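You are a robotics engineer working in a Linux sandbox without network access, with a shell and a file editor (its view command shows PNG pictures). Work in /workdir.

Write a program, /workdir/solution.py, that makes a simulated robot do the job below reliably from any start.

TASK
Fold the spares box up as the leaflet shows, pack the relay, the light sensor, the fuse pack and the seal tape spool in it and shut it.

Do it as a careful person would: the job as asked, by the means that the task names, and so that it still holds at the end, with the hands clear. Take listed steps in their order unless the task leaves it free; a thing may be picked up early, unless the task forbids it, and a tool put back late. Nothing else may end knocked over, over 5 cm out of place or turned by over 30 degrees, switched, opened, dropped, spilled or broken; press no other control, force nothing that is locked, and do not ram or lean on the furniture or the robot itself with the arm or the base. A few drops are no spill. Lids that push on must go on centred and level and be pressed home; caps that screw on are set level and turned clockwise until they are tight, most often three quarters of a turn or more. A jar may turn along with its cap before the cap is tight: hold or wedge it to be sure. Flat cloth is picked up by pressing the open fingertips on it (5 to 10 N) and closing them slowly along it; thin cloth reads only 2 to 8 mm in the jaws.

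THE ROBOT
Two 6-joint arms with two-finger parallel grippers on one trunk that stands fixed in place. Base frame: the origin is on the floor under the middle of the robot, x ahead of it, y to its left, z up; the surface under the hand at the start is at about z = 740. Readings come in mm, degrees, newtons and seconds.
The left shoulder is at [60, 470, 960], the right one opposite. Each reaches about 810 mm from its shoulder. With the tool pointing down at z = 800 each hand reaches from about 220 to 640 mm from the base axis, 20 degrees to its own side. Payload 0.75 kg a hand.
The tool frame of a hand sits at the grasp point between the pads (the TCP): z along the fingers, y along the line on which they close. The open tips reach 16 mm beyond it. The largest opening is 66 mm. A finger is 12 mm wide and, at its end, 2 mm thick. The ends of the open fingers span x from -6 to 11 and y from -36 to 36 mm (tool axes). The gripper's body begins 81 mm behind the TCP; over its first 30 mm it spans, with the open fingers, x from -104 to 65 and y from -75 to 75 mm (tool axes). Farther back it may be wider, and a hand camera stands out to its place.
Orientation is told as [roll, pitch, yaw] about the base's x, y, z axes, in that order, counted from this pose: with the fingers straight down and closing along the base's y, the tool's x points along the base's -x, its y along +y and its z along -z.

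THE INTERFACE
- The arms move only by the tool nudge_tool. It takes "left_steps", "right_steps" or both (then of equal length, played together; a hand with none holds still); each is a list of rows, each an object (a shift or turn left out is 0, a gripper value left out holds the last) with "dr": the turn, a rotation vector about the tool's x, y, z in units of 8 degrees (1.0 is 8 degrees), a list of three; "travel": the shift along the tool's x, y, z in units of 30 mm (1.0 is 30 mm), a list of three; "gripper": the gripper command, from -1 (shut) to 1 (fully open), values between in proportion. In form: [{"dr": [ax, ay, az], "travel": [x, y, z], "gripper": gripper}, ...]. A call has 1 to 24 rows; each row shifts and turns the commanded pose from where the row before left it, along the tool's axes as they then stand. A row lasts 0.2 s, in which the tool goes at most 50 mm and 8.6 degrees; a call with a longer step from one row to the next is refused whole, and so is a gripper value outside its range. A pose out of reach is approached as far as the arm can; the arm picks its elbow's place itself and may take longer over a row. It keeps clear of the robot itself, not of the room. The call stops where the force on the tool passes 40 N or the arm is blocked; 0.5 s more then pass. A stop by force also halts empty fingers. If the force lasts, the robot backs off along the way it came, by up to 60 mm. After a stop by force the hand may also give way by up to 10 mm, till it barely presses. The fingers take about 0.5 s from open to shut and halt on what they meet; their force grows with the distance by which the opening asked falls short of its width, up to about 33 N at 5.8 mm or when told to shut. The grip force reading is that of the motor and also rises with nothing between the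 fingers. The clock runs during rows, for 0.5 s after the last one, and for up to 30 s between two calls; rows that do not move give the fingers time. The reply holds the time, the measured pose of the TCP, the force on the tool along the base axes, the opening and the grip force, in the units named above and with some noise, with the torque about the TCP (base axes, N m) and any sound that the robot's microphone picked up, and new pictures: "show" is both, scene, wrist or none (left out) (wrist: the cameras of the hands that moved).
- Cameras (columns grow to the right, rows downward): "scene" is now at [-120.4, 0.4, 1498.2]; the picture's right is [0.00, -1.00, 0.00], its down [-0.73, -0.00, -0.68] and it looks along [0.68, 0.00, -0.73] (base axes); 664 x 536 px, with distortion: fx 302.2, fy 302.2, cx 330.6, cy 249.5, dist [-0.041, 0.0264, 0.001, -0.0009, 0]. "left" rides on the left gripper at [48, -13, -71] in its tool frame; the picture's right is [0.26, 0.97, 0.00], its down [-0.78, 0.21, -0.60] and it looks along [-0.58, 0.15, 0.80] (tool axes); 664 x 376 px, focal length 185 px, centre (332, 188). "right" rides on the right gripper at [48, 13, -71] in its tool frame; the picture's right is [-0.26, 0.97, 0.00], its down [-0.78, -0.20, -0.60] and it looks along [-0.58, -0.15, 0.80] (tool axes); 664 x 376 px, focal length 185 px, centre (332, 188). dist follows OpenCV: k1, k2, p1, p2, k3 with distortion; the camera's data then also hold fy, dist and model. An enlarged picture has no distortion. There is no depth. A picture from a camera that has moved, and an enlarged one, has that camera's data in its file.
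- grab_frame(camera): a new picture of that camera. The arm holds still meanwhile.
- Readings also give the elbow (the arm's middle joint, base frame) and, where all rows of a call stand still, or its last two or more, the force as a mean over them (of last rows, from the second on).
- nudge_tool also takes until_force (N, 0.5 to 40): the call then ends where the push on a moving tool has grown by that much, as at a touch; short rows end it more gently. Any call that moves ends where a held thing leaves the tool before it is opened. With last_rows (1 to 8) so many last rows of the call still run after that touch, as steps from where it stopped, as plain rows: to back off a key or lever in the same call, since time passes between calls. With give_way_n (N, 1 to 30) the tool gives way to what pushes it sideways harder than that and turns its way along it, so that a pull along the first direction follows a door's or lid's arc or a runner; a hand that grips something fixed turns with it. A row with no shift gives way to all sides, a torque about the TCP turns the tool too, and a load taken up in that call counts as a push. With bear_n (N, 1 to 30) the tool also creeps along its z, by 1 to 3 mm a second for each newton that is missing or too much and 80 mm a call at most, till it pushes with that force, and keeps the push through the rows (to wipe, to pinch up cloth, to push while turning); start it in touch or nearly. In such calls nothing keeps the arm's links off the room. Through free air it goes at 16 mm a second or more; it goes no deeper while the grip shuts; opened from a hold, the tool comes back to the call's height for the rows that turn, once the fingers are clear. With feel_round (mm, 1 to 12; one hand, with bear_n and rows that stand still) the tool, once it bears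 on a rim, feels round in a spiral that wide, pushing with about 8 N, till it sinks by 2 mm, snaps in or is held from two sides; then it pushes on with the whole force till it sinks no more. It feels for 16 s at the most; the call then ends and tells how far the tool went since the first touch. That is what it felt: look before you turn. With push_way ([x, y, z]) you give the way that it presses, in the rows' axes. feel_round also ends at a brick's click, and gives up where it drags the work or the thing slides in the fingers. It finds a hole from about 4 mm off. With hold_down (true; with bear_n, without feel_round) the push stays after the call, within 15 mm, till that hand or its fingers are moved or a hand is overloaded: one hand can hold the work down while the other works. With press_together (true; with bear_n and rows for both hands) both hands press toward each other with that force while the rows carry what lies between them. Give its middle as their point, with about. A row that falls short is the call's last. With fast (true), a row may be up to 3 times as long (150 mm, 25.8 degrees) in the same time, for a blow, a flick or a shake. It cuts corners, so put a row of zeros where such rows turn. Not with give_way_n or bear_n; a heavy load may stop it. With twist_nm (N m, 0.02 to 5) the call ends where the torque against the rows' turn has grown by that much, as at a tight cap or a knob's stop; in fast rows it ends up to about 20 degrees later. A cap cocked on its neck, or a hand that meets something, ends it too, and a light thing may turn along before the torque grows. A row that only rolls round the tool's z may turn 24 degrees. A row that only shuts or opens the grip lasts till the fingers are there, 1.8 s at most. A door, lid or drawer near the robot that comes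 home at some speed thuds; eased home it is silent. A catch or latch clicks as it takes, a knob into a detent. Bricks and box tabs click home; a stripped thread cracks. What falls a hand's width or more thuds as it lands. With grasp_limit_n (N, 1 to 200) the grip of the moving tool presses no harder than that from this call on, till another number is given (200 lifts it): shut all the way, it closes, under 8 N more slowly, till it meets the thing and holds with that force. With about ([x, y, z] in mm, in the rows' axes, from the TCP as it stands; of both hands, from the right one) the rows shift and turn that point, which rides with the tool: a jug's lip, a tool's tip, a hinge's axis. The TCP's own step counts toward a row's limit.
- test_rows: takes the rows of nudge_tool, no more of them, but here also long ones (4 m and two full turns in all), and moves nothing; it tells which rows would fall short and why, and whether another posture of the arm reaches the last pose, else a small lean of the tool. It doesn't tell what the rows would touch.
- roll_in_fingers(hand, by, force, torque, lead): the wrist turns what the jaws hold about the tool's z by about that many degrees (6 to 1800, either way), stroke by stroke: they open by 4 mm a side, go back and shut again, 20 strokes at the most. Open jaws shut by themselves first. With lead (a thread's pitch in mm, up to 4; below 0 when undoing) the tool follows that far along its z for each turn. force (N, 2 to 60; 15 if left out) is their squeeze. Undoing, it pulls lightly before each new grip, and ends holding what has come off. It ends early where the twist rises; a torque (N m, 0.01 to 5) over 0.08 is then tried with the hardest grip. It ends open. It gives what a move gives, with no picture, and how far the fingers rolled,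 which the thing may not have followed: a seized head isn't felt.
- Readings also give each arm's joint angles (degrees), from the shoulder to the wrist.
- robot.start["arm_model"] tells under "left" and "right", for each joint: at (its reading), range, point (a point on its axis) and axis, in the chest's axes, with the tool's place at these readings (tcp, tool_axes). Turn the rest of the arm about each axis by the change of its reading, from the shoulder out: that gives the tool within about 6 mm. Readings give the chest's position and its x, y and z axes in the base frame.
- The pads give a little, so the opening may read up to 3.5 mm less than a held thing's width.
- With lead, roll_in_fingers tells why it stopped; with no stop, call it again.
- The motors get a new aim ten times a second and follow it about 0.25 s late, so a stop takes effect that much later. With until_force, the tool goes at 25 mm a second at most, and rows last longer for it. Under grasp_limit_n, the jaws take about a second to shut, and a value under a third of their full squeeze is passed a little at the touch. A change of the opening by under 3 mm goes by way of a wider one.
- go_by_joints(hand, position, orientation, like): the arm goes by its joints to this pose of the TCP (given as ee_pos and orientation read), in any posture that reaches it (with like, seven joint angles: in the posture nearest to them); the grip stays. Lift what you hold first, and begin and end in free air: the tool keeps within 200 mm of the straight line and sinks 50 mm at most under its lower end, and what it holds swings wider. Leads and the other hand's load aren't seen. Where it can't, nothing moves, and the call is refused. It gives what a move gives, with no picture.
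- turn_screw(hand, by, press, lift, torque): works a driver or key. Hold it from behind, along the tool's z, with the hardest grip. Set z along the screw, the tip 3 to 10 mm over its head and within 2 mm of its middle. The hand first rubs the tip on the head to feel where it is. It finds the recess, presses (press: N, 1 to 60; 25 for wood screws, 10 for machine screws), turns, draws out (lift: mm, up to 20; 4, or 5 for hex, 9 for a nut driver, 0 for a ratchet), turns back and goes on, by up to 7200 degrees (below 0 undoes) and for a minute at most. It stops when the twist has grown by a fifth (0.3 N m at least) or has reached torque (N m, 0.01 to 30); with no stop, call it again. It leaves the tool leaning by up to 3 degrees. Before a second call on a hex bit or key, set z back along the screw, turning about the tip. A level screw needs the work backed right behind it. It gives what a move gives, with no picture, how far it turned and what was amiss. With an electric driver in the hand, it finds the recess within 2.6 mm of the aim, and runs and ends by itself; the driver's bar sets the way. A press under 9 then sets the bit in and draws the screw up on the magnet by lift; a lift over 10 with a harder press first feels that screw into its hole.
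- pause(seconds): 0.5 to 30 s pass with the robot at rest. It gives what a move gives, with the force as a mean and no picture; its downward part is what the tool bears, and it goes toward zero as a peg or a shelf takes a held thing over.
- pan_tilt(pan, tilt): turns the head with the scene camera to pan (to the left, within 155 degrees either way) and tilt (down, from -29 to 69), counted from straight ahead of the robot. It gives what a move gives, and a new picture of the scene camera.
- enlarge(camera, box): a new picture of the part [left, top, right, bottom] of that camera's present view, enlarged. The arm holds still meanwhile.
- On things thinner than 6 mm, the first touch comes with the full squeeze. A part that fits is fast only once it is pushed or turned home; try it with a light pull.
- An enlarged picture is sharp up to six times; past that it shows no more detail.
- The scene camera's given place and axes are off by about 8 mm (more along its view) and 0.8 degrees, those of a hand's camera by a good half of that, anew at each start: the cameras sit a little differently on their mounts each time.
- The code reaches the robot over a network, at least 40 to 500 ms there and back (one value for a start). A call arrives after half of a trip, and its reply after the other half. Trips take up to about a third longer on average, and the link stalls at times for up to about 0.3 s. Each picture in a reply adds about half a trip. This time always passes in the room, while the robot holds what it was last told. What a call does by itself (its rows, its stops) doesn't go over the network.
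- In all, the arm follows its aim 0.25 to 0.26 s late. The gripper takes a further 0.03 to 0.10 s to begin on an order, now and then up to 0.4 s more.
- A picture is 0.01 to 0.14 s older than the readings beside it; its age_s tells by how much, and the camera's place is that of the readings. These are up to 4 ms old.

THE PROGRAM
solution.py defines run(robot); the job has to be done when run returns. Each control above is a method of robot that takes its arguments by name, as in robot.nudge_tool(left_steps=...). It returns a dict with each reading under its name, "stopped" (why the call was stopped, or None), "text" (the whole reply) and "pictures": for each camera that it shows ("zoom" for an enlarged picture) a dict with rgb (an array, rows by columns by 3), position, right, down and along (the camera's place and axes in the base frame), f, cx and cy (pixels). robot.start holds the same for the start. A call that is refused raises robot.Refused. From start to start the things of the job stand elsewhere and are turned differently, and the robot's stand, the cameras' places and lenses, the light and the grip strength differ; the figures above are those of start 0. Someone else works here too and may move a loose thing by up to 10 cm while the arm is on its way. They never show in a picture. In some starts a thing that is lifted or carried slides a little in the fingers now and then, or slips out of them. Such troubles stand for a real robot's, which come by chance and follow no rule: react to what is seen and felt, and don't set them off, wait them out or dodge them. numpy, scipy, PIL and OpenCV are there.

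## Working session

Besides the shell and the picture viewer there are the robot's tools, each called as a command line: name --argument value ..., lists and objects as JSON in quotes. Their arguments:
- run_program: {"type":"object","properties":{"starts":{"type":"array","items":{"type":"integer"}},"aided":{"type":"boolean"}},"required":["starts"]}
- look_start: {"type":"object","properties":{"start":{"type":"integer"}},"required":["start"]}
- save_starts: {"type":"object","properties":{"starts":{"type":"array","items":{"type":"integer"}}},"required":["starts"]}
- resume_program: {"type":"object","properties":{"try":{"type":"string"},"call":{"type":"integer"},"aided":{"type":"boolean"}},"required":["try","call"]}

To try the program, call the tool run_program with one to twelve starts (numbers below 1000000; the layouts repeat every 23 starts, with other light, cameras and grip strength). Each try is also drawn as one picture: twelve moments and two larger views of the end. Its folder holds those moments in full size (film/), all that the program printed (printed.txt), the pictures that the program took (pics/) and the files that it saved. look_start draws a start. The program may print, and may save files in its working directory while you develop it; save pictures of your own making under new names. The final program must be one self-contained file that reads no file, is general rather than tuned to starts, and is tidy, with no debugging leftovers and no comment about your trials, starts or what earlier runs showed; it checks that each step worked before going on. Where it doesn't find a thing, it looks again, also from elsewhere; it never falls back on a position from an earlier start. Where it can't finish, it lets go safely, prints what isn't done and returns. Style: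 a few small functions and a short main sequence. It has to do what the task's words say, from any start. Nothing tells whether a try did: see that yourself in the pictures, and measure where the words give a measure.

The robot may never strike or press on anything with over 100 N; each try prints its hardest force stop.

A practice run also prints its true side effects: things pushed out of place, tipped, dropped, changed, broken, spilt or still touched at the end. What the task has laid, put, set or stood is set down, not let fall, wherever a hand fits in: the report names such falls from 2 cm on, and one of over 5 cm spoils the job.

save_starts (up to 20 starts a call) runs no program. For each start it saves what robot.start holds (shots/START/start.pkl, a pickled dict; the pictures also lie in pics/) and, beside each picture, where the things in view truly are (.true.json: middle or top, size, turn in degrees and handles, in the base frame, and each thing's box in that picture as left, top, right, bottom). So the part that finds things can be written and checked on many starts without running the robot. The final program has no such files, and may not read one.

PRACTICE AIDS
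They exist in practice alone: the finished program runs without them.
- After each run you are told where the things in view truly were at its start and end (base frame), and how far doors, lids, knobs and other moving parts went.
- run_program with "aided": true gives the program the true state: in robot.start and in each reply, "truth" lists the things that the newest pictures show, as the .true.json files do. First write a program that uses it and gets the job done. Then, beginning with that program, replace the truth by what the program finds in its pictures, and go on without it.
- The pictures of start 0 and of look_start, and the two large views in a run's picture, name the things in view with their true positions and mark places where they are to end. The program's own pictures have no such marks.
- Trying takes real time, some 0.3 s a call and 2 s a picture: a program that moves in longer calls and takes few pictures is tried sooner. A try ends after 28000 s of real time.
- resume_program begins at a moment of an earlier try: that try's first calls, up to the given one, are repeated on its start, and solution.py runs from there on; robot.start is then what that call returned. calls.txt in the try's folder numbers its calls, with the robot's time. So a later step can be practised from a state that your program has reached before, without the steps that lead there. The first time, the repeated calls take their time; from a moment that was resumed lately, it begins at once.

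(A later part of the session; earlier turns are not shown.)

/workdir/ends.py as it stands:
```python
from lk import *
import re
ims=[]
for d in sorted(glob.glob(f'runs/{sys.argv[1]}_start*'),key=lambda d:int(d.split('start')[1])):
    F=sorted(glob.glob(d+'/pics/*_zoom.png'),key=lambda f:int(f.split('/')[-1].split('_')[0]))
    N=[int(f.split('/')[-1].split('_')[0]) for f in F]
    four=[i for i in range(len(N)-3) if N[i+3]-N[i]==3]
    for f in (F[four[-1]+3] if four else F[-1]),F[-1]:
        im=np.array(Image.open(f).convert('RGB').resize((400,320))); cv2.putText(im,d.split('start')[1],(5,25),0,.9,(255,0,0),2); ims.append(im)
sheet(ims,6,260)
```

View /workdir/pics/m.png

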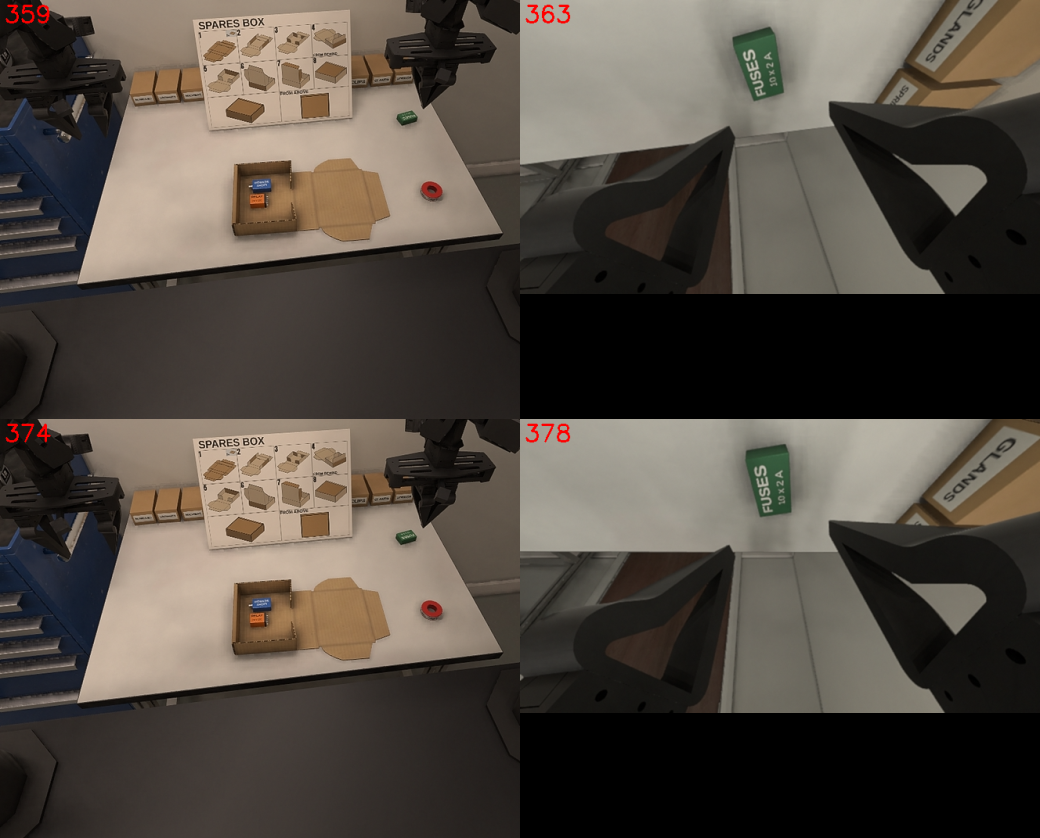

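run_program --starts '[3008,3013,3014,3015,3016,3017,3018,3020,3021,3023,3024,3025]' --aided false

```text
start 3008: the program ran to its end; ended at 1021 s after 574 calls; force stops 0; side effects: none; picture: runs/123_start3008/film.png
truly, at the start (base frame, mm): spares box middle [378.0, -135.0, 741.0], turned 34.0 degrees; relay middle [360.0, 236.0, 750.0], turned 7.0 degrees; spares box inside top [377.0, -134.0, 743.0], turned 34.0 degrees; light sensor middle [615.0, 314.0, 749.0], turned 77.0 degrees; fuse pack middle [635.0, -327.0, 749.0], turned 28.0 degrees; seal tape spool middle [370.0, -454.0, 748.0], turned 42.0 degrees; spares box inner wall middle [462.0, -259.0, 741.0], turned to -0.0 degrees (shut 90.0, open 0.0); spares box wall top middle [447.0, -237.0, 741.0], turned to -0.0 degrees (shut 90.0, open 0.0); spares box left front ear middle [341.0, -278.0, 741.0], turned to -0.0 degrees (shut 90.0, open 0.0); spares box front wall middle [432.0, -214.0, 741.0], turned to -0.0 degrees (shut 90.0, open 0.0); spares box right lid wing middle [355.0, 78.0, 741.0], turned to 0.0 degrees (shut 90.0, open 0.0); spares box lid middle [274.0, 19.0, 741.0], turned to -0.0 degrees (shut 90.0, open 0.0); spares box right back ear middle [416.0, 6.0, 741.0], turned to 0.0 degrees (shut 90.0, open 0.0); spares box back wall middle [324.0, -56.0, 741.0], turned to -0.0 degrees (shut 90.0, open 0.0); spares box lid flap middle [225.0, 90.0, 741.0], turned to 0.0 degrees (shut 90.0, open 0.0); spares box right front ear middle [524.0, -154.0, 741.0], turned to -0.0 degrees (shut 90.0, open 0.0)
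truly, at the end (base frame, mm): spares box middle [427.0, -8.0, 741.0], turned 0.0 degrees; relay middle [421.0, -28.0, 753.0], turned 87.0 degrees; spares box inside top [427.0, -7.0, 743.0], turned 0.0 degrees; light sensor middle [384.0, -21.0, 752.0], turned 91.0 degrees; fuse pack middle [469.0, -27.0, 752.0], turned 90.0 degrees; seal tape spool middle [424.0, 24.0, 751.0], turned 73.0 degrees; spares box wall top middle [427.0, -77.0, 790.0], turned to 89.2 degrees (shut 90.0, open 0.0); spares box left back ear middle [367.0, 59.0, 766.0], turned to 91.7 degrees (shut 90.0, open 0.0); spares box front wall middle [427.0, -80.0, 766.0], turned to 89.4 degrees (shut 90.0, open 0.0); spares box lid flap middle [427.0, -69.0, 770.0], turned to 87.4 degrees (shut 90.0, open 0.0); spares box inner wall middle [427.0, -73.0, 766.0], turned to 90.0 degrees (shut 90.0, open 0.0); spares box back wall middle [426.0, 64.0, 766.0], turned to 87.6 degrees (shut 90.0, open 0.0); spares box lid middle [427.0, -2.0, 790.0], turned to 92.2 degrees (shut 90.0, open 0.0); spares box left lid wing middle [346.0, -5.0, 772.0], turned to 93.8 degrees (shut 90.0, open 0.0); spares box left side middle [340.0, -9.0, 766.0], turned to 89.8 degrees (shut 90.0, open 0.0); spares box right back ear middle [486.0, 59.0, 766.0], turned to 91.7 degrees (shut 90.0, open 0.0)
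truly, parts that move: spares box inner wall turns from 90 (shut) to 0 (open) degrees: -0 at the start, -0 to 110.8 on the way, 90 at the end; spares box wall top turns from 90 (shut) to 0 (open) degrees: -0 at the start, -0.1 to 97.5 on the way, 89.2 at the end; spares box left front ear turns from 90 (shut) to 0 (open) degrees: -0 at the start, -72.9 to 164.7 on the way, 89.6 at the end; spares box front wall turns from 90 (shut) to 0 (open) degrees: -0 at the start, -0 to 91.3 on the way, 89.4 at the end; spares box right lid wing turns from 90 (shut) to 0 (open) degrees: 0 at the start, -0.7 to 156.5 on the way, 93.4 at the end; spares box lid turns from 90 (shut) to 0 (open) degrees: -0 at the start, -7.9 to 92.4 on the way, 92.2 at the end; spares box right back ear turns from 90 (shut) to 0 (open) degrees: 0 at the start, -62.9 to 166.1 on the way, 91.7 at the end; spares box back wall turns from 90 (shut) to 0 (open) degrees: -0 at the start, -0.8 to 90.7 on the way, 87.6 at the end
The box is folded, packed and shut.

start 3013: the program ran to its end; ended at 1190 s after 583 calls; force stops 0; side effects: none; picture: runs/123_start3013/film.png
truly, at the start (base frame, mm): spares box middle [466.0, -14.0, 741.0], turned 164.0 degrees; relay middle [506.0, 218.0, 750.0], turned 64.0 degrees; spares box inside top [465.0, -15.0, 743.0], turned 164.0 degrees; light sensor middle [516.0, 350.0, 749.0], turned -75.0 degrees; fuse pack middle [489.0, -383.0, 749.0], turned 138.0 degrees; seal tape spool middle [345.0, -340.0, 748.0], turned 47.0 degrees; spares box right front ear middle [386.0, 110.0, 741.0], turned to -0.0 degrees (shut 90.0, open 0.0); spares box right side middle [359.0, 16.0, 741.0], turned to 0.0 degrees (shut 90.0, open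 0.0); spares box right lid wing middle [318.0, -169.0, 741.0], turned to 0.0 degrees (shut 90.0, open 0.0); spares box right back ear middle [333.0, -75.0, 741.0], turned to 0.0 degrees (shut 90.0, open 0.0); spares box lid middle [415.0, -193.0, 741.0], turned to -0.0 degrees (shut 90.0, open 0.0); spares box back wall middle [440.0, -106.0, 741.0], turned to -0.0 degrees (shut 90.0, open 0.0); spares box front wall middle [492.0, 79.0, 741.0], turned to -0.0 degrees (shut 90.0, open 0.0); spares box wall top middle [499.0, 105.0, 741.0], turned to -0.0 degrees (shut 90.0, open 0.0); spares box inner wall middle [506.0, 131.0, 741.0], turned to 0.0 degrees (shut 90.0, open 0.0); spares box lid flap middle [392.0, -276.0, 741.0], turned to 0.0 degrees (shut 90.0, open 0.0)
truly, at the end (base frame, mm): spares box middle [422.0, 0.0, 741.0], turned 178.0 degrees; spares box inside top [422.0, -2.0, 743.0], turned 178.0 degrees; light sensor middle [465.0, 14.0, 752.0], turned -92.0 degrees; fuse pack middle [381.0, 16.0, 752.0], turned 87.0 degrees; seal tape spool middle [428.0, -26.0, 751.0], turned 74.0 degrees; spares box wall top middle [424.0, 69.0, 789.0], turned to 93.2 degrees (shut 90.0, open 0.0); spares box right back ear middle [360.0, -66.0, 766.0], turned to 90.3 degrees (shut 90.0, open 0.0); spares box front wall middle [424.0, 72.0, 766.0], turned to 89.4 degrees (shut 90.0, open 0.0); spares box lid flap middle [424.0, 60.0, 770.0], turned to 87.1 degrees (shut 90.0, open 0.0); spares box back wall middle [420.0, -73.0, 766.0], turned to 87.4 degrees (shut 90.0, open 0.0); spares box inner wall middle [424.0, 65.0, 765.0], turned to 86.0 degrees (shut 90.0, open 0.0); spares box lid middle [422.0, -7.0, 790.0], turned to 92.5 degrees (shut 90.0,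 open 0.0); spares box left back ear middle [480.0, -70.0, 766.0], turned to 90.2 degrees (shut 90.0, open 0.0); spares box right lid wing middle [341.0, -1.0, 771.0], turned to 93.3 degrees (shut 90.0, open 0.0); spares box right side middle [336.0, 3.0, 766.0], turned to 89.8 degrees (shut 90.0, open 0.0)
truly, parts that move: spares box right front ear turns from 90 (shut) to 0 (open) degrees: -0 at the start, -74 to 168.5 on the way, 89.6 at the end; spares box right side turns from 90 (shut) to 0 (open) degrees: 0 at the start, 0 to 160.3 on the way, 89.8 at the end; spares box right lid wing turns from 90 (shut) to 0 (open) degrees: 0 at the start, 0 to 157.8 on the way, 93.3 at the end; spares box right back ear turns from 90 (shut) to 0 (open) degrees: 0 at the start, -76.8 to 165.2 on the way, 90.3 at the end; spares box lid turns from 90 (shut) to 0 (open) degrees: -0 at the start, -6.8 to 92.8 on the way, 92.5 at the end; spares box back wall turns from 90 (shut) to 0 (open) degrees: -0 at the start, -0.8 to 90.5 on the way, 87.4 at the end; spares box front wall turns from 90 (shut) to 0 (open) degrees: -0 at the start, -0 to 91.3 on the way, 89.4 at the end; spares box wall top turns from 90 (shut) to 0 (open) degrees: -0 at the start, -0 to 97.5 on the way, 93.2 at the end
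The box is folded, packed and shut.

start 3014: the program ran to its end; ended at 1095 s after 583 calls; force stops 0; side effects: none; picture: runs/123_start3014/film.png
truly, at the start (base frame, mm): spares box middle [460.0, -54.0, 741.0], turned -157.0 degrees; relay middle [669.0, 371.0, 750.0], turned 37.0 degrees; spares box inside top [460.0, -55.0, 743.0], turned -157.0 degrees; light sensor middle [434.0, 329.0, 749.0], turned -173.0 degrees; fuse pack middle [682.0, -374.0, 749.0], turned 170.0 degrees; seal tape spool middle [372.0, -359.0, 748.0], turned -41.0 degrees; spares box inner wall middle [402.0, 85.0, 741.0], turned to 0.0 degrees (shut 90.0, open 0.0); spares box wall top middle [412.0, 60.0, 741.0], turned to -0.0 degrees (shut 90.0, open 0.0); spares box right front ear middle [320.0, -7.0, 741.0], turned to -0.0 degrees (shut 90.0, open 0.0); spares box front wall middle [423.0, 34.0, 741.0], turned to -0.0 degrees (shut 90.0, open 0.0); spares box right back ear middle [395.0, -184.0, 741.0], turned to 0.0 degrees (shut 90.0, open 0.0); spares box right lid wing middle [441.0, -267.0, 741.0], turned to 0.0 degrees (shut 90.0, open 0.0); spares box right side middle [358.0, -97.0, 741.0], turned to 0.0 degrees (shut 90.0, open 0.0); spares box left front ear middle [524.0, 79.0, 741.0], turned to -0.0 degrees (shut 90.0, open 0.0); spares box back wall middle [497.0, -142.0, 741.0], turned to -0.0 degrees (shut 90.0, open 0.0); spares box lid middle [532.0, -226.0, 741.0], turned to -0.0 degrees (shut 90.0, open 0.0)
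truly, at the end (base frame, mm): spares box middle [423.0, 15.0, 741.0], turned 180.0 degrees; spares box inside top [423.0, 13.0, 743.0], turned 180.0 degrees; light sensor middle [470.0, 26.0, 752.0], turned -88.0 degrees; spares box wall top middle [423.0, 83.0, 790.0], turned to 89.9 degrees (shut 90.0, open 0.0); spares box front wall middle [424.0, 86.0, 766.0], turned to 89.4 degrees (shut 90.0, open 0.0); spares box lid flap middle [423.0, 75.0, 770.0], turned to 87.3 degrees (shut 90.0, open 0.0); spares box right back ear middle [363.0, -53.0, 766.0], turned to 90.9 degrees (shut 90.0, open 0.0); spares box inner wall middle [423.0, 79.0, 766.0], turned to 89.3 degrees (shut 90.0, open 0.0); spares box back wall middle [422.0, -58.0, 766.0], turned to 87.5 degrees (shut 90.0, open 0.0); spares box lid middle [423.0, 7.0, 790.0], turned to 92.3 degrees (shut 90.0, open 0.0); spares box right lid wing middle [342.0, 11.0, 772.0], turned to 93.6 degrees (shut 90.0, open 0.0); spares box right side middle [336.0, 15.0, 766.0], turned to 89.7 degrees (shut 90.0, open 0.0); spares box left back ear middle [482.0, -54.0, 766.0], turned to 90.9 degrees (shut 90.0, open 0.0)
truly, parts that move: spares box inner wall turns from 90 (shut) to 0 (open) degrees: 0 at the start, 0 to 109.6 on the way, 89.3 at the end; spares box wall top turns from 90 (shut) to 0 (open) degrees: -0 at the start, -0 to 97.5 on the way, 89.9 at the end; spares box right front ear turns from 90 (shut) to 0 (open) degrees: -0 at the start, -59.6 to 161.4 on the way, 89.6 at the end; spares box front wall turns from 90 (shut) to 0 (open) degrees: -0 at the start, -0 to 91.3 on the way, 89.4 at the end; spares box right back ear turns from 90 (shut) to 0 (open) degrees: 0 at the start, -59.5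 to 165.8 on the way, 90.9 at the end; spares box right lid wing turns from 90 (shut) to 0 (open) degrees: 0 at the start, 0 to 157.2 on the way, 93.6 at the end; spares box right side turns from 90 (shut) to 0 (open) degrees: 0 at the start, 0 to 155 on the way, 89.7 at the end; spares box left front ear turns from 90 (shut) to 0 (open) degrees: -0 at the start, -48.5 to 167.2 on the way, 89.6 at the end
The box is folded, packed and shut.

start 3015: the program ran to its end; ended at 1074 s after 589 calls; force stops 0; side effects: none; picture: runs/123_start3015/film.png
truly, at the start (base frame, mm): spares box middle [457.0, 67.0, 741.0], turned 166.0 degrees; relay middle [401.0, 311.0, 750.0], turned -75.0 degrees; spares box inside top [457.0, 66.0, 743.0], turned 166.0 degrees; light sensor middle [487.0, 387.0, 749.0], turned 1.0 degrees; fuse pack middle [388.0, -372.0, 749.0], turned -128.0 degrees; seal tape spool middle [557.0, -294.0, 748.0], turned -43.0 degrees; spares box lid middle [412.0, -113.0, 741.0], turned to -0.0 degrees (shut 90.0, open 0.0); spares box back wall middle [434.0, -26.0, 741.0], turned to -0.0 degrees (shut 90.0, open 0.0); spares box right lid wing middle [314.0, -92.0, 741.0], turned to 0.0 degrees (shut 90.0, open 0.0); spares box lid flap middle [391.0, -197.0, 741.0], turned to 0.0 degrees (shut 90.0, open 0.0); spares box left lid wing middle [509.0, -141.0, 741.0], turned to 0.0 degrees (shut 90.0, open 0.0); spares box right back ear middle [327.0, 2.0, 741.0], turned to 0.0 degrees (shut 90.0, open 0.0); spares box left back ear middle [541.0, -52.0, 741.0], turned to 0.0 degrees (shut 90.0, open 0.0); spares box right side middle [350.0, 94.0, 741.0], turned to 0.0 degrees (shut 90.0, open 0.0); spares box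 right front ear middle [374.0, 189.0, 741.0], turned to -0.0 degrees (shut 90.0, open 0.0); spares box left side middle [565.0, 41.0, 741.0], turned to 0.0 degrees (shut 90.0, open 0.0)
truly, at the end (base frame, mm): spares box middle [413.0, 8.0, 741.0], turned 177.0 degrees; spares box inside top [413.0, 6.0, 743.0], turned 177.0 degrees; light sensor middle [458.0, 19.0, 752.0], turned -93.0 degrees; spares box wall top middle [417.0, 76.0, 789.0], turned to 91.9 degrees (shut 90.0, open 0.0); spares box front wall middle [418.0, 80.0, 766.0], turned to 89.4 degrees (shut 90.0, open 0.0); spares box lid flap middle [417.0, 68.0, 770.0], turned to 87.2 degrees (shut 90.0, open 0.0); spares box inner wall middle [417.0, 72.0, 766.0], turned to 87.3 degrees (shut 90.0, open 0.0); spares box right back ear middle [350.0, -56.0, 766.0], turned to 90.6 degrees (shut 90.0, open 0.0); spares box back wall middle [409.0, -65.0, 766.0], turned to 87.4 degrees (shut 90.0, open 0.0); spares box right lid wing middle [332.0, 8.0, 772.0], turned to 93.0 degrees (shut 90.0, open 0.0); spares box lid middle [413.0, 1.0, 790.0], turned to 92.4 degrees (shut 90.0, open 0.0); spares box right side middle [327.0, 13.0, 766.0], turned to 89.7 degrees (shut 90.0, open 0.0)
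truly, parts that move: spares box lid turns from 90 (shut) to 0 (open) degrees: -0 at the start, -7.4 to 92.7 on the way, 92.4 at the end; spares box back wall turns from 90 (shut) to 0 (open) degrees: -0 at the start, -1.2 to 90.5 on the way, 87.4 at the end; spares box right lid wing turns from 90 (shut) to 0 (open) degrees: 0 at the start, 0 to 156.1 on the way, 93 at the end; spares box lid flap turns from 90 (shut) to 0 (open) degrees: 0 at the start, -30.1 to 134.9 on the way, 87.2 at the end; spares box left lid wing turns from 90 (shut) to 0 (open) degrees: 0 at the start, 0 to 156.6 on the way, 93.4 at the end; spares box right back ear turns from 90 (shut) to 0 (open) degrees: 0 at the start, -76.5 to 166.4 on the way, 90.6 at the end; spares box left back ear turns from 90 (shut) to 0 (open) degrees: 0 at the start, -63.1 to 166.8 on the way, 90.1 at the end; spares box right side turns from 90 (shut) to 0 (open) degrees: 0 at the start, 0 to 160.2 on the way, 89.7 at the end
The box is folded, packed and shut.

start 3016: the program ran to its end; ended at 1114 s after 581 calls; force stops 0; side effects: none; picture: runs/123_start3016/film.png
truly, at the start (base frame, mm): spares box middle [408.0, -30.0, 741.0], turned 7.0 degrees; relay middle [418.0, 323.0, 750.0], turned -177.0 degrees; spares box inside top [408.0, -28.0, 743.0], turned 7.0 degrees; light sensor middle [662.0, 258.0, 749.0], turned 22.0 degrees; fuse pack middle [433.0, -308.0, 749.0], turned 10.0 degrees; seal tape spool middle [562.0, -346.0, 748.0], turned 73.0 degrees; spares box lid middle [384.0, 155.0, 741.0], turned to 0.0 degrees (shut 90.0, open 0.0); spares box inner wall middle [428.0, -179.0, 741.0], turned to 0.0 degrees (shut 90.0, open 0.0); spares box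 wall top middle [424.0, -152.0, 741.0], turned to -0.0 degrees (shut 90.0, open 0.0); spares box lid flap middle [373.0, 240.0, 741.0], turned to 0.0 degrees (shut 90.0, open 0.0); spares box front wall middle [421.0, -125.0, 741.0], turned to -0.0 degrees (shut 90.0, open 0.0); spares box right lid wing middle [483.0, 171.0, 741.0], turned to 0.0 degrees (shut 90.0, open 0.0); spares box left lid wing middle [284.0, 145.0, 741.0], turned to 0.0 degrees (shut 90.0, open 0.0); spares box back wall middle [396.0, 65.0, 741.0], turned to -0.0 degrees (shut 90.0, open 0.0); spares box left front ear middle [311.0, -141.0, 741.0], turned to -0.0 degrees (shut 90.0, open 0.0); spares box right back ear middle [505.0, 79.0, 741.0], turned to 0.0 degrees (shut 90.0, open 0.0)
truly, at the end (base frame, mm): spares box middle [425.0, -9.0, 741.0], turned 0.0 degrees; spares box inside top [425.0, -8.0, 743.0], turned 0.0 degrees; light sensor middle [386.0, -30.0, 752.0], turned -93.0 degrees; spares box wall top middle [425.0, -78.0, 789.0], turned to 90.8 degrees (shut 90.0, open 0.0); spares box front wall middle [425.0, -81.0, 766.0], turned to 89.4 degrees (shut 90.0, open 0.0); spares box lid flap middle [425.0, -70.0, 770.0], turned to 87.3 degrees (shut 90.0, open 0.0); spares box inner wall middle [425.0, -74.0, 766.0], turned to 88.4 degrees (shut 90.0, open 0.0); spares box left back ear middle [365.0, 58.0, 766.0], turned to 91.2 degrees (shut 90.0, open 0.0); spares box back wall middle [425.0, 63.0, 766.0], turned to 87.5 degrees (shut 90.0, open 0.0); spares box lid middle [425.0, -2.0, 790.0], turned to 92.3 degrees (shut 90.0, open 0.0); spares box left lid wing middle [344.0, -5.0, 772.0], turned to 93.3 degrees (shut 90.0, open 0.0); spares box left side middle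 [338.0, -9.0, 766.0], turned to 89.7 degrees (shut 90.0, open 0.0)
truly, parts that move: spares box lid turns from 90 (shut) to 0 (open) degrees: 0 at the start, -8.4 to 92.5 on the way, 92.3 at the end; spares box inner wall turns from 90 (shut) to 0 (open) degrees: 0 at the start, 0 to 109.4 on the way, 88.4 at the end; spares box wall top turns from 90 (shut) to 0 (open) degrees: -0 at the start, -0 to 97.7 on the way, 90.8 at the end; spares box lid flap turns from 90 (shut) to 0 (open) degrees: 0 at the start, -33.5 to 134.6 on the way, 87.3 at the end; spares box front wall turns from 90 (shut) to 0 (open) degrees: -0 at the start, -0 to 91.3 on the way, 89.4 at the end; spares box right lid wing turns from 90 (shut) to 0 (open) degrees: 0 at the start, 0 to 157.6 on the way, 94.1 at the end; spares box left lid wing turns from 90 (shut) to 0 (open) degrees: 0 at the start, 0 to 156.5 on the way, 93.3 at the end; spares box back wall turns from 90 (shut) to 0 (open) degrees: -0 at the start, -1 to 90.7 on the way, 87.5 at the end
The box is folded, packed and shut.

start 3017: the program ran to its end; ended at 1092 s after 569 calls; force stops 0; side effects: none; picture: runs/123_start3017/film.png
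truly, at the start (base frame, mm): spares box middle [431.0, -57.0, 741.0], turned 143.0 degrees; relay middle [568.0, 263.0, 750.0], turned 136.0 degrees; spares box inside top [430.0, -58.0, 743.0], turned 143.0 degrees; light sensor middle [529.0, 327.0, 749.0], turned -22.0 degrees; fuse pack middle [594.0, -271.0, 749.0], turned 169.0 degrees; seal tape spool middle [383.0, -414.0, 748.0], turned -24.0 degrees; spares box left lid wing middle [397.0, -268.0, 741.0], turned to 0.0 degrees (shut 90.0, open 0.0); spares box right front ear middle [402.0, 88.0, 741.0], turned to -0.0 degrees (shut 90.0, open 0.0); spares box left back ear middle [462.0, -199.0, 741.0], turned to 0.0 degrees (shut 90.0, open 0.0); spares box right side middle [343.0, 10.0, 741.0], turned to 0.0 degrees (shut 90.0, open 0.0); spares box lid middle [319.0, -205.0, 741.0], turned to -0.0 degrees (shut 90.0, open 0.0); spares box back wall middle [374.0, -133.0, 741.0], turned to -0.0 degrees (shut 90.0, open 0.0); spares box lid flap middle [267.0, -274.0, 741.0], turned to 0.0 degrees (shut 90.0, open 0.0); spares box front wall middle [489.0, 20.0, 741.0], turned to -0.0 degrees (shut 90.0, open 0.0); spares box left side middle [520.0, -124.0, 741.0], turned to 0.0 degrees (shut 90.0, open 0.0); spares box wall top middle [506.0, 41.0, 741.0], turned to -0.0 degrees (shut 90.0, open 0.0)
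truly, at the end (base frame, mm): spares box middle [425.0, -2.0, 741.0], turned 179.0 degrees; spares box inside top [425.0, -4.0, 743.0], turned 179.0 degrees; light sensor middle [469.0, 5.0, 752.0], turned -91.0 degrees; spares box wall top middle [426.0, 66.0, 790.0], turned to 90.4 degrees (shut 90.0, open 0.0); spares box right back ear middle [364.0, -69.0, 766.0], turned to 90.3 degrees (shut 90.0, open 0.0); spares box front wall middle [427.0, 69.0, 766.0], turned to 89.4 degrees (shut 90.0, open 0.0); spares box lid flap middle [426.0, 58.0, 770.0], turned to 87.1 degrees (shut 90.0, open 0.0); spares box back wall middle [423.0, -75.0, 766.0], turned to 87.4 degrees (shut 90.0, open 0.0); spares box inner wall middle [426.0, 62.0, 766.0], turned to 88.8 degrees (shut 90.0, open 0.0); spares box lid middle [425.0, -10.0, 790.0], turned to 92.5 degrees (shut 90.0, open 0.0); spares box right lid wing middle [344.0, -5.0, 771.0], turned to 92.7 degrees (shut 90.0, open 0.0); spares box right side middle [338.0, -1.0, 766.0], turned to 89.7 degrees (shut 90.0, open 0.0)
truly, parts that move: spares box left lid wing turns from 90 (shut) to 0 (open) degrees: 0 at the start, -0.1 to 156.8 on the way, 93.5 at the end; spares box right front ear turns from 90 (shut) to 0 (open) degrees: -0 at the start, -73.4 to 165.5 on the way, 89.6 at the end; spares box left back ear turns from 90 (shut) to 0 (open) degrees: 0 at the start, -62.1 to 166.2 on the way, 90.3 at the end; spares box right side turns from 90 (shut) to 0 (open) degrees: 0 at the start, 0 to 160.2 on the way, 89.7 at the end; spares box lid turns from 90 (shut) to 0 (open) degrees: -0 at the start, -7.5 to 92.6 on the way, 92.5 at the end; spares box back wall turns from 90 (shut) to 0 (open) degrees: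 -0 at the start, -0.9 to 90.6 on the way, 87.4 at the end; spares box lid flap turns from 90 (shut) to 0 (open) degrees: 0 at the start, -23.7 to 134.9 on the way, 87.1 at the end; spares box front wall turns from 90 (shut) to 0 (open) degrees: -0 at the start, -0 to 91.3 on the way, 89.4 at the end
The box is folded, packed and shut.

start 3018: the program ran to its end; ended at 1123 s after 641 calls; force stops 1, the hardest at 40 N; side effects: none; picture: runs/123_start3018/film.png
truly, at the start (base frame, mm): spares box middle [423.0, 49.0, 741.0], turned 173.0 degrees; relay middle [259.0, 255.0, 750.0], turned 104.0 degrees; spares box inside top [423.0, 47.0, 743.0], turned 173.0 degrees; light sensor middle [550.0, 319.0, 749.0], turned -127.0 degrees; fuse pack middle [306.0, -318.0, 749.0], turned 38.0 degrees; seal tape spool middle [436.0, -391.0, 748.0], turned -22.0 degrees; spares box right front ear middle [325.0, 159.0, 741.0], turned to -0.0 degrees (shut 90.0, open 0.0); spares box right side middle [313.0, 62.0, 741.0], turned to 0.0 degrees (shut 90.0, open 0.0); spares box front wall middle [435.0, 144.0, 741.0], turned to -0.0 degrees (shut 90.0, open 0.0); spares box wall top middle [438.0, 171.0, 741.0], turned to -0.0 degrees (shut 90.0, open 0.0); spares box inner wall middle [442.0, 198.0, 741.0], turned to 0.0 degrees (shut 90.0, open 0.0); spares box right back ear middle [302.0, -32.0, 741.0], turned to 0.0 degrees (shut 90.0, open 0.0); spares box right lid wing middle [301.0, -127.0, 741.0], turned to 0.0 degrees (shut 90.0, open 0.0); spares box back wall middle [412.0, -46.0, 741.0], turned to -0.0 degrees (shut 90.0, open 0.0); spares box lid middle [401.0, -136.0, 741.0], turned to -0.0 degrees (shut 90.0, open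 0.0); spares box left front ear middle [545.0, 132.0, 741.0], turned to -0.0 degrees (shut 90.0, open 0.0)
truly, at the end (base frame, mm): spares box middle [412.0, 12.0, 741.0], turned -179.0 degrees; relay middle [422.0, 40.0, 753.0], turned 89.0 degrees; spares box inside top [412.0, 10.0, 743.0], turned -179.0 degrees; light sensor middle [458.0, 38.0, 752.0], turned -88.0 degrees; fuse pack middle [372.0, 25.0, 752.0], turned 90.0 degrees; seal tape spool middle [418.0, -8.0, 751.0], turned 36.0 degrees; spares box wall top middle [411.0, 80.0, 789.0], turned to 91.4 degrees (shut 90.0, open 0.0); spares box front wall middle [411.0, 83.0, 766.0], turned to 89.4 degrees (shut 90.0, open 0.0); spares box lid flap middle [411.0, 72.0, 770.0], turned to 87.1 degrees (shut 90.0, open 0.0); spares box inner wall middle [411.0, 76.0, 766.0], turned to 87.7 degrees (shut 90.0, open 0.0); spares box right back ear middle [353.0, -57.0, 766.0], turned to 90.7 degrees (shut 90.0, open 0.0); spares box back wall middle [413.0, -61.0, 766.0], turned to 87.5 degrees (shut 90.0, open 0.0); spares box lid middle [412.0, 5.0, 790.0], turned to 92.5 degrees (shut 90.0, open 0.0); spares box right lid wing middle [331.0, 7.0, 771.0], turned to 93.6 degrees (shut 90.0, open 0.0); spares box right side middle [325.0, 11.0, 766.0], turned to 89.7 degrees (shut 90.0, open 0.0); spares box left back ear middle [472.0, -56.0, 766.0], turned to 90.6 degrees (shut 90.0, open 0.0)
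truly, parts that move: spares box right front ear turns from 90 (shut) to 0 (open) degrees: -0 at the start, -72.6 to 165.9 on the way, 89.6 at the end; spares box right side turns from 90 (shut) to 0 (open) degrees: 0 at the start, 0 to 160.2 on the way, 89.7 at the end; spares box front wall turns from 90 (shut) to 0 (open) degrees: -0 at the start, -0 to 91.3 on the way, 89.4 at the end; spares box wall top turns from 90 (shut) to 0 (open) degrees: -0 at the start, -0 to 96.6 on the way, 91.4 at the end; spares box inner wall turns from 90 (shut) to 0 (open) degrees: 0 at the start, 0 to 110.2 on the way, 87.7 at the end; spares box right back ear turns from 90 (shut) to 0 (open) degrees: 0 at the start, -76.4 to 164.3 on the way, 90.7 at the end; spares box right lid wing turns from 90 (shut) to 0 (open) degrees: 0 at the start, 0 to 157.8 on the way, 93.6 at the end; spares box back wall turns from 90 (shut) to 0 (open) degrees: -0 at the start, -1.4 to 90.5 on the way, 87.5 at the end
folding the back wall: stopped in row 7 (right hand): the force on the tool passed its limit at 40 N
folding the back wall: not yet
The box is folded, packed and shut.

start 3020: the program ran to its end; ended at 1045 s after 589 calls; force stops 0; side effects: none; picture: runs/123_start3020/film.png
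truly, at the start (base frame, mm): spares box middle [415.0, -57.0, 741.0], turned -163.0 degrees; relay middle [479.0, 344.0, 750.0], turned -91.0 degrees; spares box inside top [415.0, -59.0, 743.0], turned -163.0 degrees; light sensor middle [326.0, 323.0, 749.0], turned -82.0 degrees; fuse pack middle [364.0, -365.0, 749.0], turned 154.0 degrees; seal tape spool middle [501.0, -415.0, 748.0], turned -161.0 degrees; spares box inner wall middle [371.0, 86.0, 741.0], turned to 0.0 degrees (shut 90.0, open 0.0); spares box wall top middle [379.0, 61.0, 741.0], turned to -0.0 degrees (shut 90.0, open 0.0); spares box front wall middle [387.0, 34.0, 741.0], turned to -0.0 degrees (shut 90.0, open 0.0); spares box right front ear middle [281.0, 4.0, 741.0], turned to -0.0 degrees (shut 90.0, open 0.0); spares box left front ear middle [492.0, 68.0, 741.0], turned to -0.0 degrees (shut 90.0, open 0.0); spares box right side middle [309.0, -90.0, 741.0], turned to 0.0 degrees (shut 90.0, open 0.0); spares box left side middle [521.0, -25.0, 741.0], turned to 0.0 degrees (shut 90.0, open 0.0); spares box right back ear middle [337.0, -181.0, 741.0], turned to 0.0 degrees (shut 90.0, open 0.0); spares box right lid wing middle [375.0, -267.0, 741.0], turned to 0.0 degrees (shut 90.0, open 0.0); spares box back wall middle [443.0, -149.0, 741.0], turned to -0.0 degrees (shut 90.0, open 0.0)
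truly, at the end (base frame, mm): spares box middle [422.0, 7.0, 741.0], turned 180.0 degrees; spares box inside top [422.0, 6.0, 743.0], turned 180.0 degrees; light sensor middle [464.0, 24.0, 752.0], turned -90.0 degrees; fuse pack middle [381.0, 15.0, 752.0], turned 91.0 degrees; seal tape spool middle [429.0, -24.0, 751.0], turned -72.0 degrees; spares box wall top middle [422.0, 76.0, 790.0], turned to 90.4 degrees (shut 90.0, open 0.0); spares box front wall middle [422.0, 79.0, 766.0], turned to 89.4 degrees (shut 90.0, open 0.0); spares box right back ear middle [362.0, -60.0, 766.0], turned to 90.4 degrees (shut 90.0, open 0.0); spares box lid flap middle [422.0, 68.0, 770.0], turned to 87.2 degrees (shut 90.0, open 0.0); spares box inner wall middle [422.0, 72.0, 766.0], turned to 88.7 degrees (shut 90.0, open 0.0); spares box back wall middle [421.0, -65.0, 766.0], turned to 87.4 degrees (shut 90.0, open 0.0); spares box lid middle [422.0, 0.0, 790.0], turned to 92.4 degrees (shut 90.0, open 0.0); spares box right lid wing middle [341.0, 4.0, 772.0], turned to 93.2 degrees (shut 90.0, open 0.0); spares box right side middle [335.0, 8.0, 766.0], turned to 89.7 degrees (shut 90.0, open 0.0); spares box left back ear middle [481.0, -61.0, 766.0], turned to 90.4 degrees (shut 90.0, open 0.0)
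truly, parts that move: spares box inner wall turns from 90 (shut) to 0 (open) degrees: 0 at the start, 0 to 110.1 on the way, 88.7 at the end; spares box wall top turns from 90 (shut) to 0 (open) degrees: -0 at the start, -0 to 97 on the way, 90.4 at the end; spares box front wall turns from 90 (shut) to 0 (open) degrees: -0 at the start, -0 to 91.3 on the way, 89.4 at the end; spares box right front ear turns from 90 (shut) to 0 (open) degrees: -0 at the start, -71.8 to 163.3 on the way, 89.6 at the end; spares box left front ear turns from 90 (shut) to 0 (open) degrees: -0 at the start, -51.6 to 165.2 on the way, 89.6 at the end; spares box right side turns from 90 (shut) to 0 (open) degrees: 0 at the start, 0 to 160.1 on the way, 89.7 at the end; spares box left side turns from 90 (shut) to 0 (open) degrees: 0 at the start, 0 to 153.1 on the way, 89.7 at the end; spares box right back ear turns from 90 (shut) to 0 (open) degrees: 0 at the start, -76.3 to 162.6 on the way, 90.4 at the end
The box is folded, packed and shut.

start 3021: the program ran to its end; ended at 1113 s after 585 calls; force stops 0; side effects: none; picture: runs/123_start3021/film.png
truly, at the start (base frame, mm): spares box middle [437.0, 13.0, 741.0], turned 144.0 degrees; relay middle [442.0, 285.0, 750.0], turned -103.0 degrees; spares box inside top [436.0, 11.0, 743.0], turned 144.0 degrees; light sensor middle [508.0, 362.0, 749.0], turned 4.0 degrees; fuse pack middle [405.0, -330.0, 749.0], turned -114.0 degrees; seal tape spool middle [586.0, -300.0, 748.0], turned -44.0 degrees; spares box right front ear middle [403.0, 156.0, 741.0], turned to -0.0 degrees (shut 90.0, open 0.0); spares box right side middle [347.0, 77.0, 741.0], turned to 0.0 degrees (shut 90.0, open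 0.0); spares box lid middle [329.0, -139.0, 741.0], turned to -0.0 degrees (shut 90.0, open 0.0); spares box lid flap middle [279.0, -209.0, 741.0], turned to 0.0 degrees (shut 90.0, open 0.0); spares box wall top middle [508.0, 113.0, 741.0], turned to -0.0 degrees (shut 90.0, open 0.0); spares box front wall middle [492.0, 91.0, 741.0], turned to -0.0 degrees (shut 90.0, open 0.0); spares box left lid wing middle [408.0, -199.0, 741.0], turned to 0.0 degrees (shut 90.0, open 0.0); spares box right lid wing middle [245.0, -83.0, 741.0], turned to 0.0 degrees (shut 90.0, open 0.0); spares box inner wall middle [524.0, 135.0, 741.0], turned to 0.0 degrees (shut 90.0, open 0.0); spares box back wall middle [381.0, -65.0, 741.0], turned to -0.0 degrees (shut 90.0, open 0.0)
truly, at the end (base frame, mm): spares box middle [426.0, 5.0, 741.0], turned -180.0 degrees; spares box inside top [426.0, 3.0, 743.0], turned -180.0 degrees; light sensor middle [470.0, 18.0, 752.0], turned -92.0 degrees; spares box wall top middle [426.0, 73.0, 789.0], turned to 93.5 degrees (shut 90.0, open 0.0); spares box right back ear middle [367.0, -64.0, 766.0], turned to 90.7 degrees (shut 90.0, open 0.0); spares box front wall middle [426.0, 77.0, 766.0], turned to 89.4 degrees (shut 90.0, open 0.0); spares box lid flap middle [426.0, 65.0, 770.0], turned to 87.0 degrees (shut 90.0, open 0.0); spares box inner wall middle [426.0, 69.0, 765.0], turned to 85.7 degrees (shut 90.0, open 0.0); spares box back wall middle [427.0, -68.0, 766.0], turned to 87.5 degrees (shut 90.0, open 0.0); spares box lid middle [426.0, -2.0, 789.0], turned to 92.6 degrees (shut 90.0, open 0.0); spares box right lid wing middle [346.0, 0.0, 771.0], turned to 93.7 degrees (shut 90.0, open 0.0); spares box right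 side middle [340.0, 4.0, 766.0], turned to 89.8 degrees (shut 90.0, open 0.0)
truly, parts that move: spares box right front ear turns from 90 (shut) to 0 (open) degrees: -0 at the start, -76.1 to 167.4 on the way, 89.6 at the end; spares box right side turns from 90 (shut) to 0 (open) degrees: 0 at the start, 0 to 160.4 on the way, 89.8 at the end; spares box lid turns from 90 (shut) to 0 (open) degrees: -0 at the start, -8.4 to 92.8 on the way, 92.6 at the end; spares box lid flap turns from 90 (shut) to 0 (open) degrees: 0 at the start, -39.1 to 134.7 on the way, 87 at the end; spares box wall top turns from 90 (shut) to 0 (open) degrees: -0 at the start, -0 to 97.4 on the way, 93.5 at the end; spares box front wall turns from 90 (shut) to 0 (open) degrees: -0 at the start, -0 to 91.3 on the way, 89.4 at the end; spares box left lid wing turns from 90 (shut) to 0 (open) degrees: 0 at the start, -0.4 to 157.4 on the way, 93.9 at the end; spares box right lid wing turns from 90 (shut) to 0 (open) degrees: 0 at the start, 0 to 157.3 on the way, 93.7 at the end
The box is folded, packed and shut.

start 3023: the program ran to its end; ended at 1266 s after 604 calls; force stops 0; side effects: none; picture: runs/123_start3023/film.png
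truly, at the start (base frame, mm): spares box middle [433.0, -15.0, 741.0], turned -148.0 degrees; relay middle [362.0, 213.0, 750.0], turned -139.0 degrees; spares box inside top [434.0, -16.0, 743.0], turned -148.0 degrees; light sensor middle [464.0, 378.0, 749.0], turned -33.0 degrees; fuse pack middle [479.0, -332.0, 749.0], turned 163.0 degrees; seal tape spool middle [385.0, -316.0, 748.0], turned 149.0 degrees; spares box inner wall middle [354.0, 113.0, 741.0], turned to 0.0 degrees (shut 90.0, open 0.0); spares box wall top middle [368.0, 90.0, 741.0], turned to -0.0 degrees (shut 90.0, open 0.0); spares box front wall middle [383.0, 67.0, 741.0], turned to -0.0 degrees (shut 90.0, open 0.0); spares box right front ear middle [287.0, 11.0, 741.0], turned to -0.0 degrees (shut 90.0, open 0.0); spares box right back ear middle [388.0, -154.0, 741.0], turned to 0.0 degrees (shut 90.0, open 0.0); spares box right side middle [338.0, -73.0, 741.0], turned to 0.0 degrees (shut 90.0, open 0.0); spares box left front ear middle [476.0, 126.0, 741.0], turned to -0.0 degrees (shut 90.0, open 0.0); spares box right lid wing middle [446.0, -228.0, 741.0], turned to 0.0 degrees (shut 90.0, open 0.0); spares box back wall middle [483.0, -96.0, 741.0], turned to -0.0 degrees (shut 90.0, open 0.0); spares box left side middle [527.0, 43.0, 741.0], turned to 0.0 degrees (shut 90.0, open 0.0)
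truly, at the end (base frame, mm): spares box middle [420.0, 6.0, 741.0], turned 179.0 degrees; spares box inside top [420.0, 5.0, 743.0], turned 179.0 degrees; light sensor middle [465.0, 16.0, 752.0], turned -90.0 degrees; fuse pack middle [379.0, 23.0, 752.0], turned 89.0 degrees; spares box wall top middle [421.0, 75.0, 789.0], turned to 92.0 degrees (shut 90.0, open 0.0); spares box right back ear middle [359.0, -61.0, 766.0], turned to 90.7 degrees (shut 90.0, open 0.0); spares box front wall middle [421.0, 78.0, 766.0], turned to 89.4 degrees (shut 90.0, open 0.0); spares box lid flap middle [421.0, 67.0, 771.0], turned to 87.4 degrees (shut 90.0, open 0.0); spares box back wall middle [419.0, -66.0, 766.0], turned to 87.4 degrees (shut 90.0, open 0.0); spares box inner wall middle [421.0, 71.0, 766.0], turned to 87.2 degrees (shut 90.0, open 0.0); spares box lid middle [420.0, -1.0, 790.0], turned to 92.2 degrees (shut 90.0, open 0.0); spares box left back ear middle [479.0, -63.0, 766.0], turned to 90.7 degrees (shut 90.0, open 0.0); spares box right lid wing middle [339.0, 4.0, 772.0], turned to 93.6 degrees (shut 90.0, open 0.0); spares box right side middle [334.0, 8.0, 766.0], turned to 89.7 degrees (shut 90.0, open 0.0)
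truly, parts that move: spares box inner wall turns from 90 (shut) to 0 (open) degrees: 0 at the start, 0 to 108.8 on the way, 87.2 at the end; spares box wall top turns from 90 (shut) to 0 (open) degrees: -0 at the start, -0 to 96.9 on the way, 92 at the end; spares box front wall turns from 90 (shut) to 0 (open) degrees: -0 at the start, -0 to 91.3 on the way, 89.4 at the end; spares box right front ear turns from 90 (shut) to 0 (open) degrees: -0 at the start, -73.1 to 165.8 on the way, 89.6 at the end; spares box right back ear turns from 90 (shut) to 0 (open) degrees: 0 at the start, -76.3 to 163 on the way, 90.7 at the end; spares box right side turns from 90 (shut) to 0 (open) degrees: 0 at the start, 0 to 160.1 on the way, 89.7 at the end; spares box left front ear turns from 90 (shut) to 0 (open) degrees: -0 at the start, -41.4 to 163.4 on the way, 89.6 at the end; spares box right lid wing turns from 90 (shut) to 0 (open) degrees: 0 at the start, 0 to 158.2 on the way, 93.6 at the end
packing the light sensor: stopped in row 8 (left hand): the held thing left the tool; the commanded pose is now the measured one
packing the light sensor: not yet
The box is folded, packed and shut.

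start 3024: the program ran to its end; ended at 1219 s after 578 calls; force stops 0; side effects: none; picture: runs/123_start3024/film.png
truly, at the start (base frame, mm): spares box middle [414.0, 5.0, 741.0], turned 163.0 degrees; relay middle [508.0, 255.0, 750.0], turned 112.0 degrees; spares box inside top [414.0, 3.0, 743.0], turned 163.0 degrees; light sensor middle [640.0, 257.0, 749.0], turned -124.0 degrees; fuse pack middle [353.0, -353.0, 749.0], turned -75.0 degrees; seal tape spool middle [621.0, -285.0, 748.0], turned 146.0 degrees; spares box lid middle [361.0, -174.0, 741.0], turned to -0.0 degrees (shut 90.0, open 0.0); spares box back wall middle [387.0, -87.0, 741.0], turned to -0.0 degrees (shut 90.0, open 0.0); spares box left lid wing middle [456.0, -205.0, 741.0], turned to 0.0 degrees (shut 90.0, open 0.0); spares box right front ear middle [336.0, 130.0, 741.0], turned to -0.0 degrees (shut 90.0, open 0.0); spares box left back ear middle [493.0, -118.0, 741.0], turned to 0.0 degrees (shut 90.0, open 0.0); spares box right side middle [308.0, 36.0, 741.0], turned to 0.0 degrees (shut 90.0, open 0.0); spares box lid flap middle [336.0, -256.0, 741.0], turned to 0.0 degrees (shut 90.0, open 0.0); spares box right lid wing middle [264.0, -148.0, 741.0], turned to 0.0 degrees (shut 90.0, open 0.0); spares box front wall middle [442.0, 96.0, 741.0], turned to -0.0 degrees (shut 90.0, open 0.0); spares box right back ear middle [281.0, -55.0, 741.0], turned to 0.0 degrees (shut 90.0, open 0.0)
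truly, at the end (base frame, mm): spares box middle [422.0, 10.0, 741.0], turned 180.0 degrees; spares box inside top [422.0, 8.0, 743.0], turned 180.0 degrees; light sensor middle [466.0, 16.0, 752.0], turned -91.0 degrees; fuse pack middle [380.0, 20.0, 752.0], turned -90.0 degrees; seal tape spool middle [428.0, -24.0, 751.0], turned -125.0 degrees; spares box wall top middle [422.0, 78.0, 790.0], turned to 89.6 degrees (shut 90.0, open 0.0); spares box front wall middle [422.0, 82.0, 766.0], turned to 89.4 degrees (shut 90.0, open 0.0); spares box right back ear middle [362.0, -58.0, 766.0], turned to 91.8 degrees (shut 90.0, open 0.0); spares box lid flap middle [422.0, 70.0, 770.0], turned to 87.5 degrees (shut 90.0, open 0.0); spares box inner wall middle [422.0, 74.0, 766.0], turned to 89.5 degrees (shut 90.0, open 0.0); spares box back wall middle [422.0, -63.0, 766.0], turned to 87.6 degrees (shut 90.0, open 0.0); spares box lid middle [422.0, 3.0, 790.0], turned to 92.2 degrees (shut 90.0, open 0.0); spares box right lid wing middle [341.0, 6.0, 772.0], turned to 93.1 degrees (shut 90.0, open 0.0); spares box right side middle [335.0, 10.0, 766.0], turned to 89.7 degrees (shut 90.0, open 0.0); spares box left back ear middle [481.0, -58.0, 766.0], turned to 91.8 degrees (shut 90.0, open 0.0)
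truly, parts that move: spares box lid turns from 90 (shut) to 0 (open) degrees: -0 at the start, -8.5 to 92.9 on the way, 92.2 at the end; spares box back wall turns from 90 (shut) to 0 (open) degrees: -0 at the start, -0.8 to 90.5 on the way, 87.6 at the end; spares box left lid wing turns from 90 (shut) to 0 (open) degrees: 0 at the start, 0 to 155.9 on the way, 93 at the end; spares box right front ear turns from 90 (shut) to 0 (open) degrees: -0 at the start, -72.8 to 166.6 on the way, 89.6 at the end; spares box left back ear turns from 90 (shut) to 0 (open) degrees: 0 at the start, -61.5 to 164.9 on the way, 91.8 at the end; spares box right side turns from 90 (shut) to 0 (open) degrees: 0 at the start, 0 to 160.1 on the way, 89.7 at the end; spares box lid flap turns from 90 (shut) to 0 (open) degrees: 0 at the start, -33.4 to 134.4 on the way, 87.5 at the end; spares box right lid wing turns from 90 (shut) to 0 (open) degrees: 0 at the start, 0 to 157.4 on the way, 93.1 at the end
The box is folded, packed and shut.

start 3025: the program ran to its end; ended at 1069 s after 597 calls; force stops 0; side effects: none; picture: runs/123_start3025/film.png
truly, at the start (base frame, mm): spares box middle [407.0, 50.0, 741.0], turned -162.0 degrees; relay middle [303.0, 290.0, 750.0], turned 164.0 degrees; spares box inside top [407.0, 49.0, 743.0], turned -162.0 degrees; light sensor middle [389.0, 335.0, 749.0], turned -69.0 degrees; fuse pack middle [549.0, -311.0, 749.0], turned -9.0 degrees; seal tape spool middle [321.0, -372.0, 748.0], turned 14.0 degrees; spares box front wall middle [377.0, 141.0, 741.0], turned to -0.0 degrees (shut 90.0, open 0.0); spares box wall top middle [368.0, 167.0, 741.0], turned to -0.0 degrees (shut 90.0, open 0.0);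 spares box right front ear middle [271.0, 108.0, 741.0], turned to -0.0 degrees (shut 90.0, open 0.0); spares box inner wall middle [360.0, 193.0, 741.0], turned to 0.0 degrees (shut 90.0, open 0.0); spares box right side middle [302.0, 16.0, 741.0], turned to 0.0 degrees (shut 90.0, open 0.0); spares box left front ear middle [481.0, 178.0, 741.0], turned to -0.0 degrees (shut 90.0, open 0.0); spares box left side middle [512.0, 85.0, 741.0], turned to 0.0 degrees (shut 90.0, open 0.0); spares box right lid wing middle [371.0, -161.0, 741.0], turned to 0.0 degrees (shut 90.0, open 0.0); spares box right back ear middle [332.0, -75.0, 741.0], turned to 0.0 degrees (shut 90.0, open 0.0); spares box back wall middle [437.0, -41.0, 741.0], turned to -0.0 degrees (shut 90.0, open 0.0)
truly, at the end (base frame, mm): spares box middle [429.0, 8.0, 741.0], turned -180.0 degrees; spares box inside top [429.0, 6.0, 743.0], turned -180.0 degrees; light sensor middle [475.0, 17.0, 752.0], turned -87.0 degrees; fuse pack middle [390.0, 18.0, 752.0], turned 90.0 degrees; spares box wall top middle [429.0, 76.0, 789.0], turned to 90.8 degrees (shut 90.0, open 0.0); spares box right back ear middle [370.0, -60.0, 766.0], turned to 91.3 degrees (shut 90.0, open 0.0); spares box front wall middle [429.0, 80.0, 766.0], turned to 89.4 degrees (shut 90.0, open 0.0); spares box lid flap middle [429.0, 68.0, 770.0], turned to 87.2 degrees (shut 90.0, open 0.0); spares box inner wall middle [429.0, 73.0, 766.0], turned to 88.4 degrees (shut 90.0, open 0.0); spares box back wall middle [430.0, -65.0, 766.0], turned to 87.5 degrees (shut 90.0, open 0.0); spares box lid middle [429.0, 1.0, 789.0], turned to 92.4 degrees (shut 90.0, open 0.0); spares box right lid wing middle [349.0, 4.0, 771.0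], turned to 94.2 degrees (shut 90.0, open 0.0); spares box right side middle [343.0, 8.0, 766.0], turned to 89.7 degrees (shut 90.0, open 0.0); spares box left back ear middle [489.0, -60.0, 766.0], turned to 91.2 degrees (shut 90.0, open 0.0)
truly, parts that move: spares box front wall turns from 90 (shut) to 0 (open) degrees: -0 at the start, -0 to 91.3 on the way, 89.4 at the end; spares box wall top turns from 90 (shut) to 0 (open) degrees: -0 at the start, -0 to 97.4 on the way, 90.8 at the end; spares box right front ear turns from 90 (shut) to 0 (open) degrees: -0 at the start, -41.1 to 164.2 on the way, 89.6 at the end; spares box inner wall turns from 90 (shut) to 0 (open) degrees: 0 at the start, 0 to 104.3 on the way, 88.4 at the end; spares box right side turns from 90 (shut) to 0 (open) degrees: 0 at the start, 0 to 149.9 on the way, 89.7 at the end; spares box left front ear turns from 90 (shut) to 0 (open) degrees: -0 at the start, -53.4 to 164.5 on the way, 89.6 at the end; spares box left side turns from 90 (shut) to 0 (open) degrees: 0 at the start, 0 to 154.1 on the way, 89.7 at the end; spares box right lid wing turns from 90 (shut) to 0 (open) degrees: 0 at the start, 0 to 158.8 on the way, 94.2 at the end
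packing the fuse pack: the jaws have missed it
packing the fuse pack: not yet
The box is folded, packed and shut.
```

```bash
cd /workdir && cmp solution.py sol_plain_5.py && cmp solution.py runs/123_start3018/solution.py && python3 ends.py 123; ls runs/123_start3018/pics | grep png | sort -n | awk -F_ '$1>375 && $1<520' | sed 's/.png//' | tr '\n' ' '; grep -n -i "stop" runs/123_start3018/calls.txt | cut -c1-200
```

```text
376_right 381_zoom 387_zoom 388_zoom 391_zoom 398_zoom 400_zoom 404_zoom 405_zoom 417_zoom 418_zoom 421_zoom 429_zoom 431_zoom 435_zoom 436_zoom 454_zoom 455_zoom 458_zoom 462_zoom 463_zoom 484_zoom 485_zoom 488_zoom 492_zoom 493_zoom 512_zoom 513_zoom 516_zoom 
```

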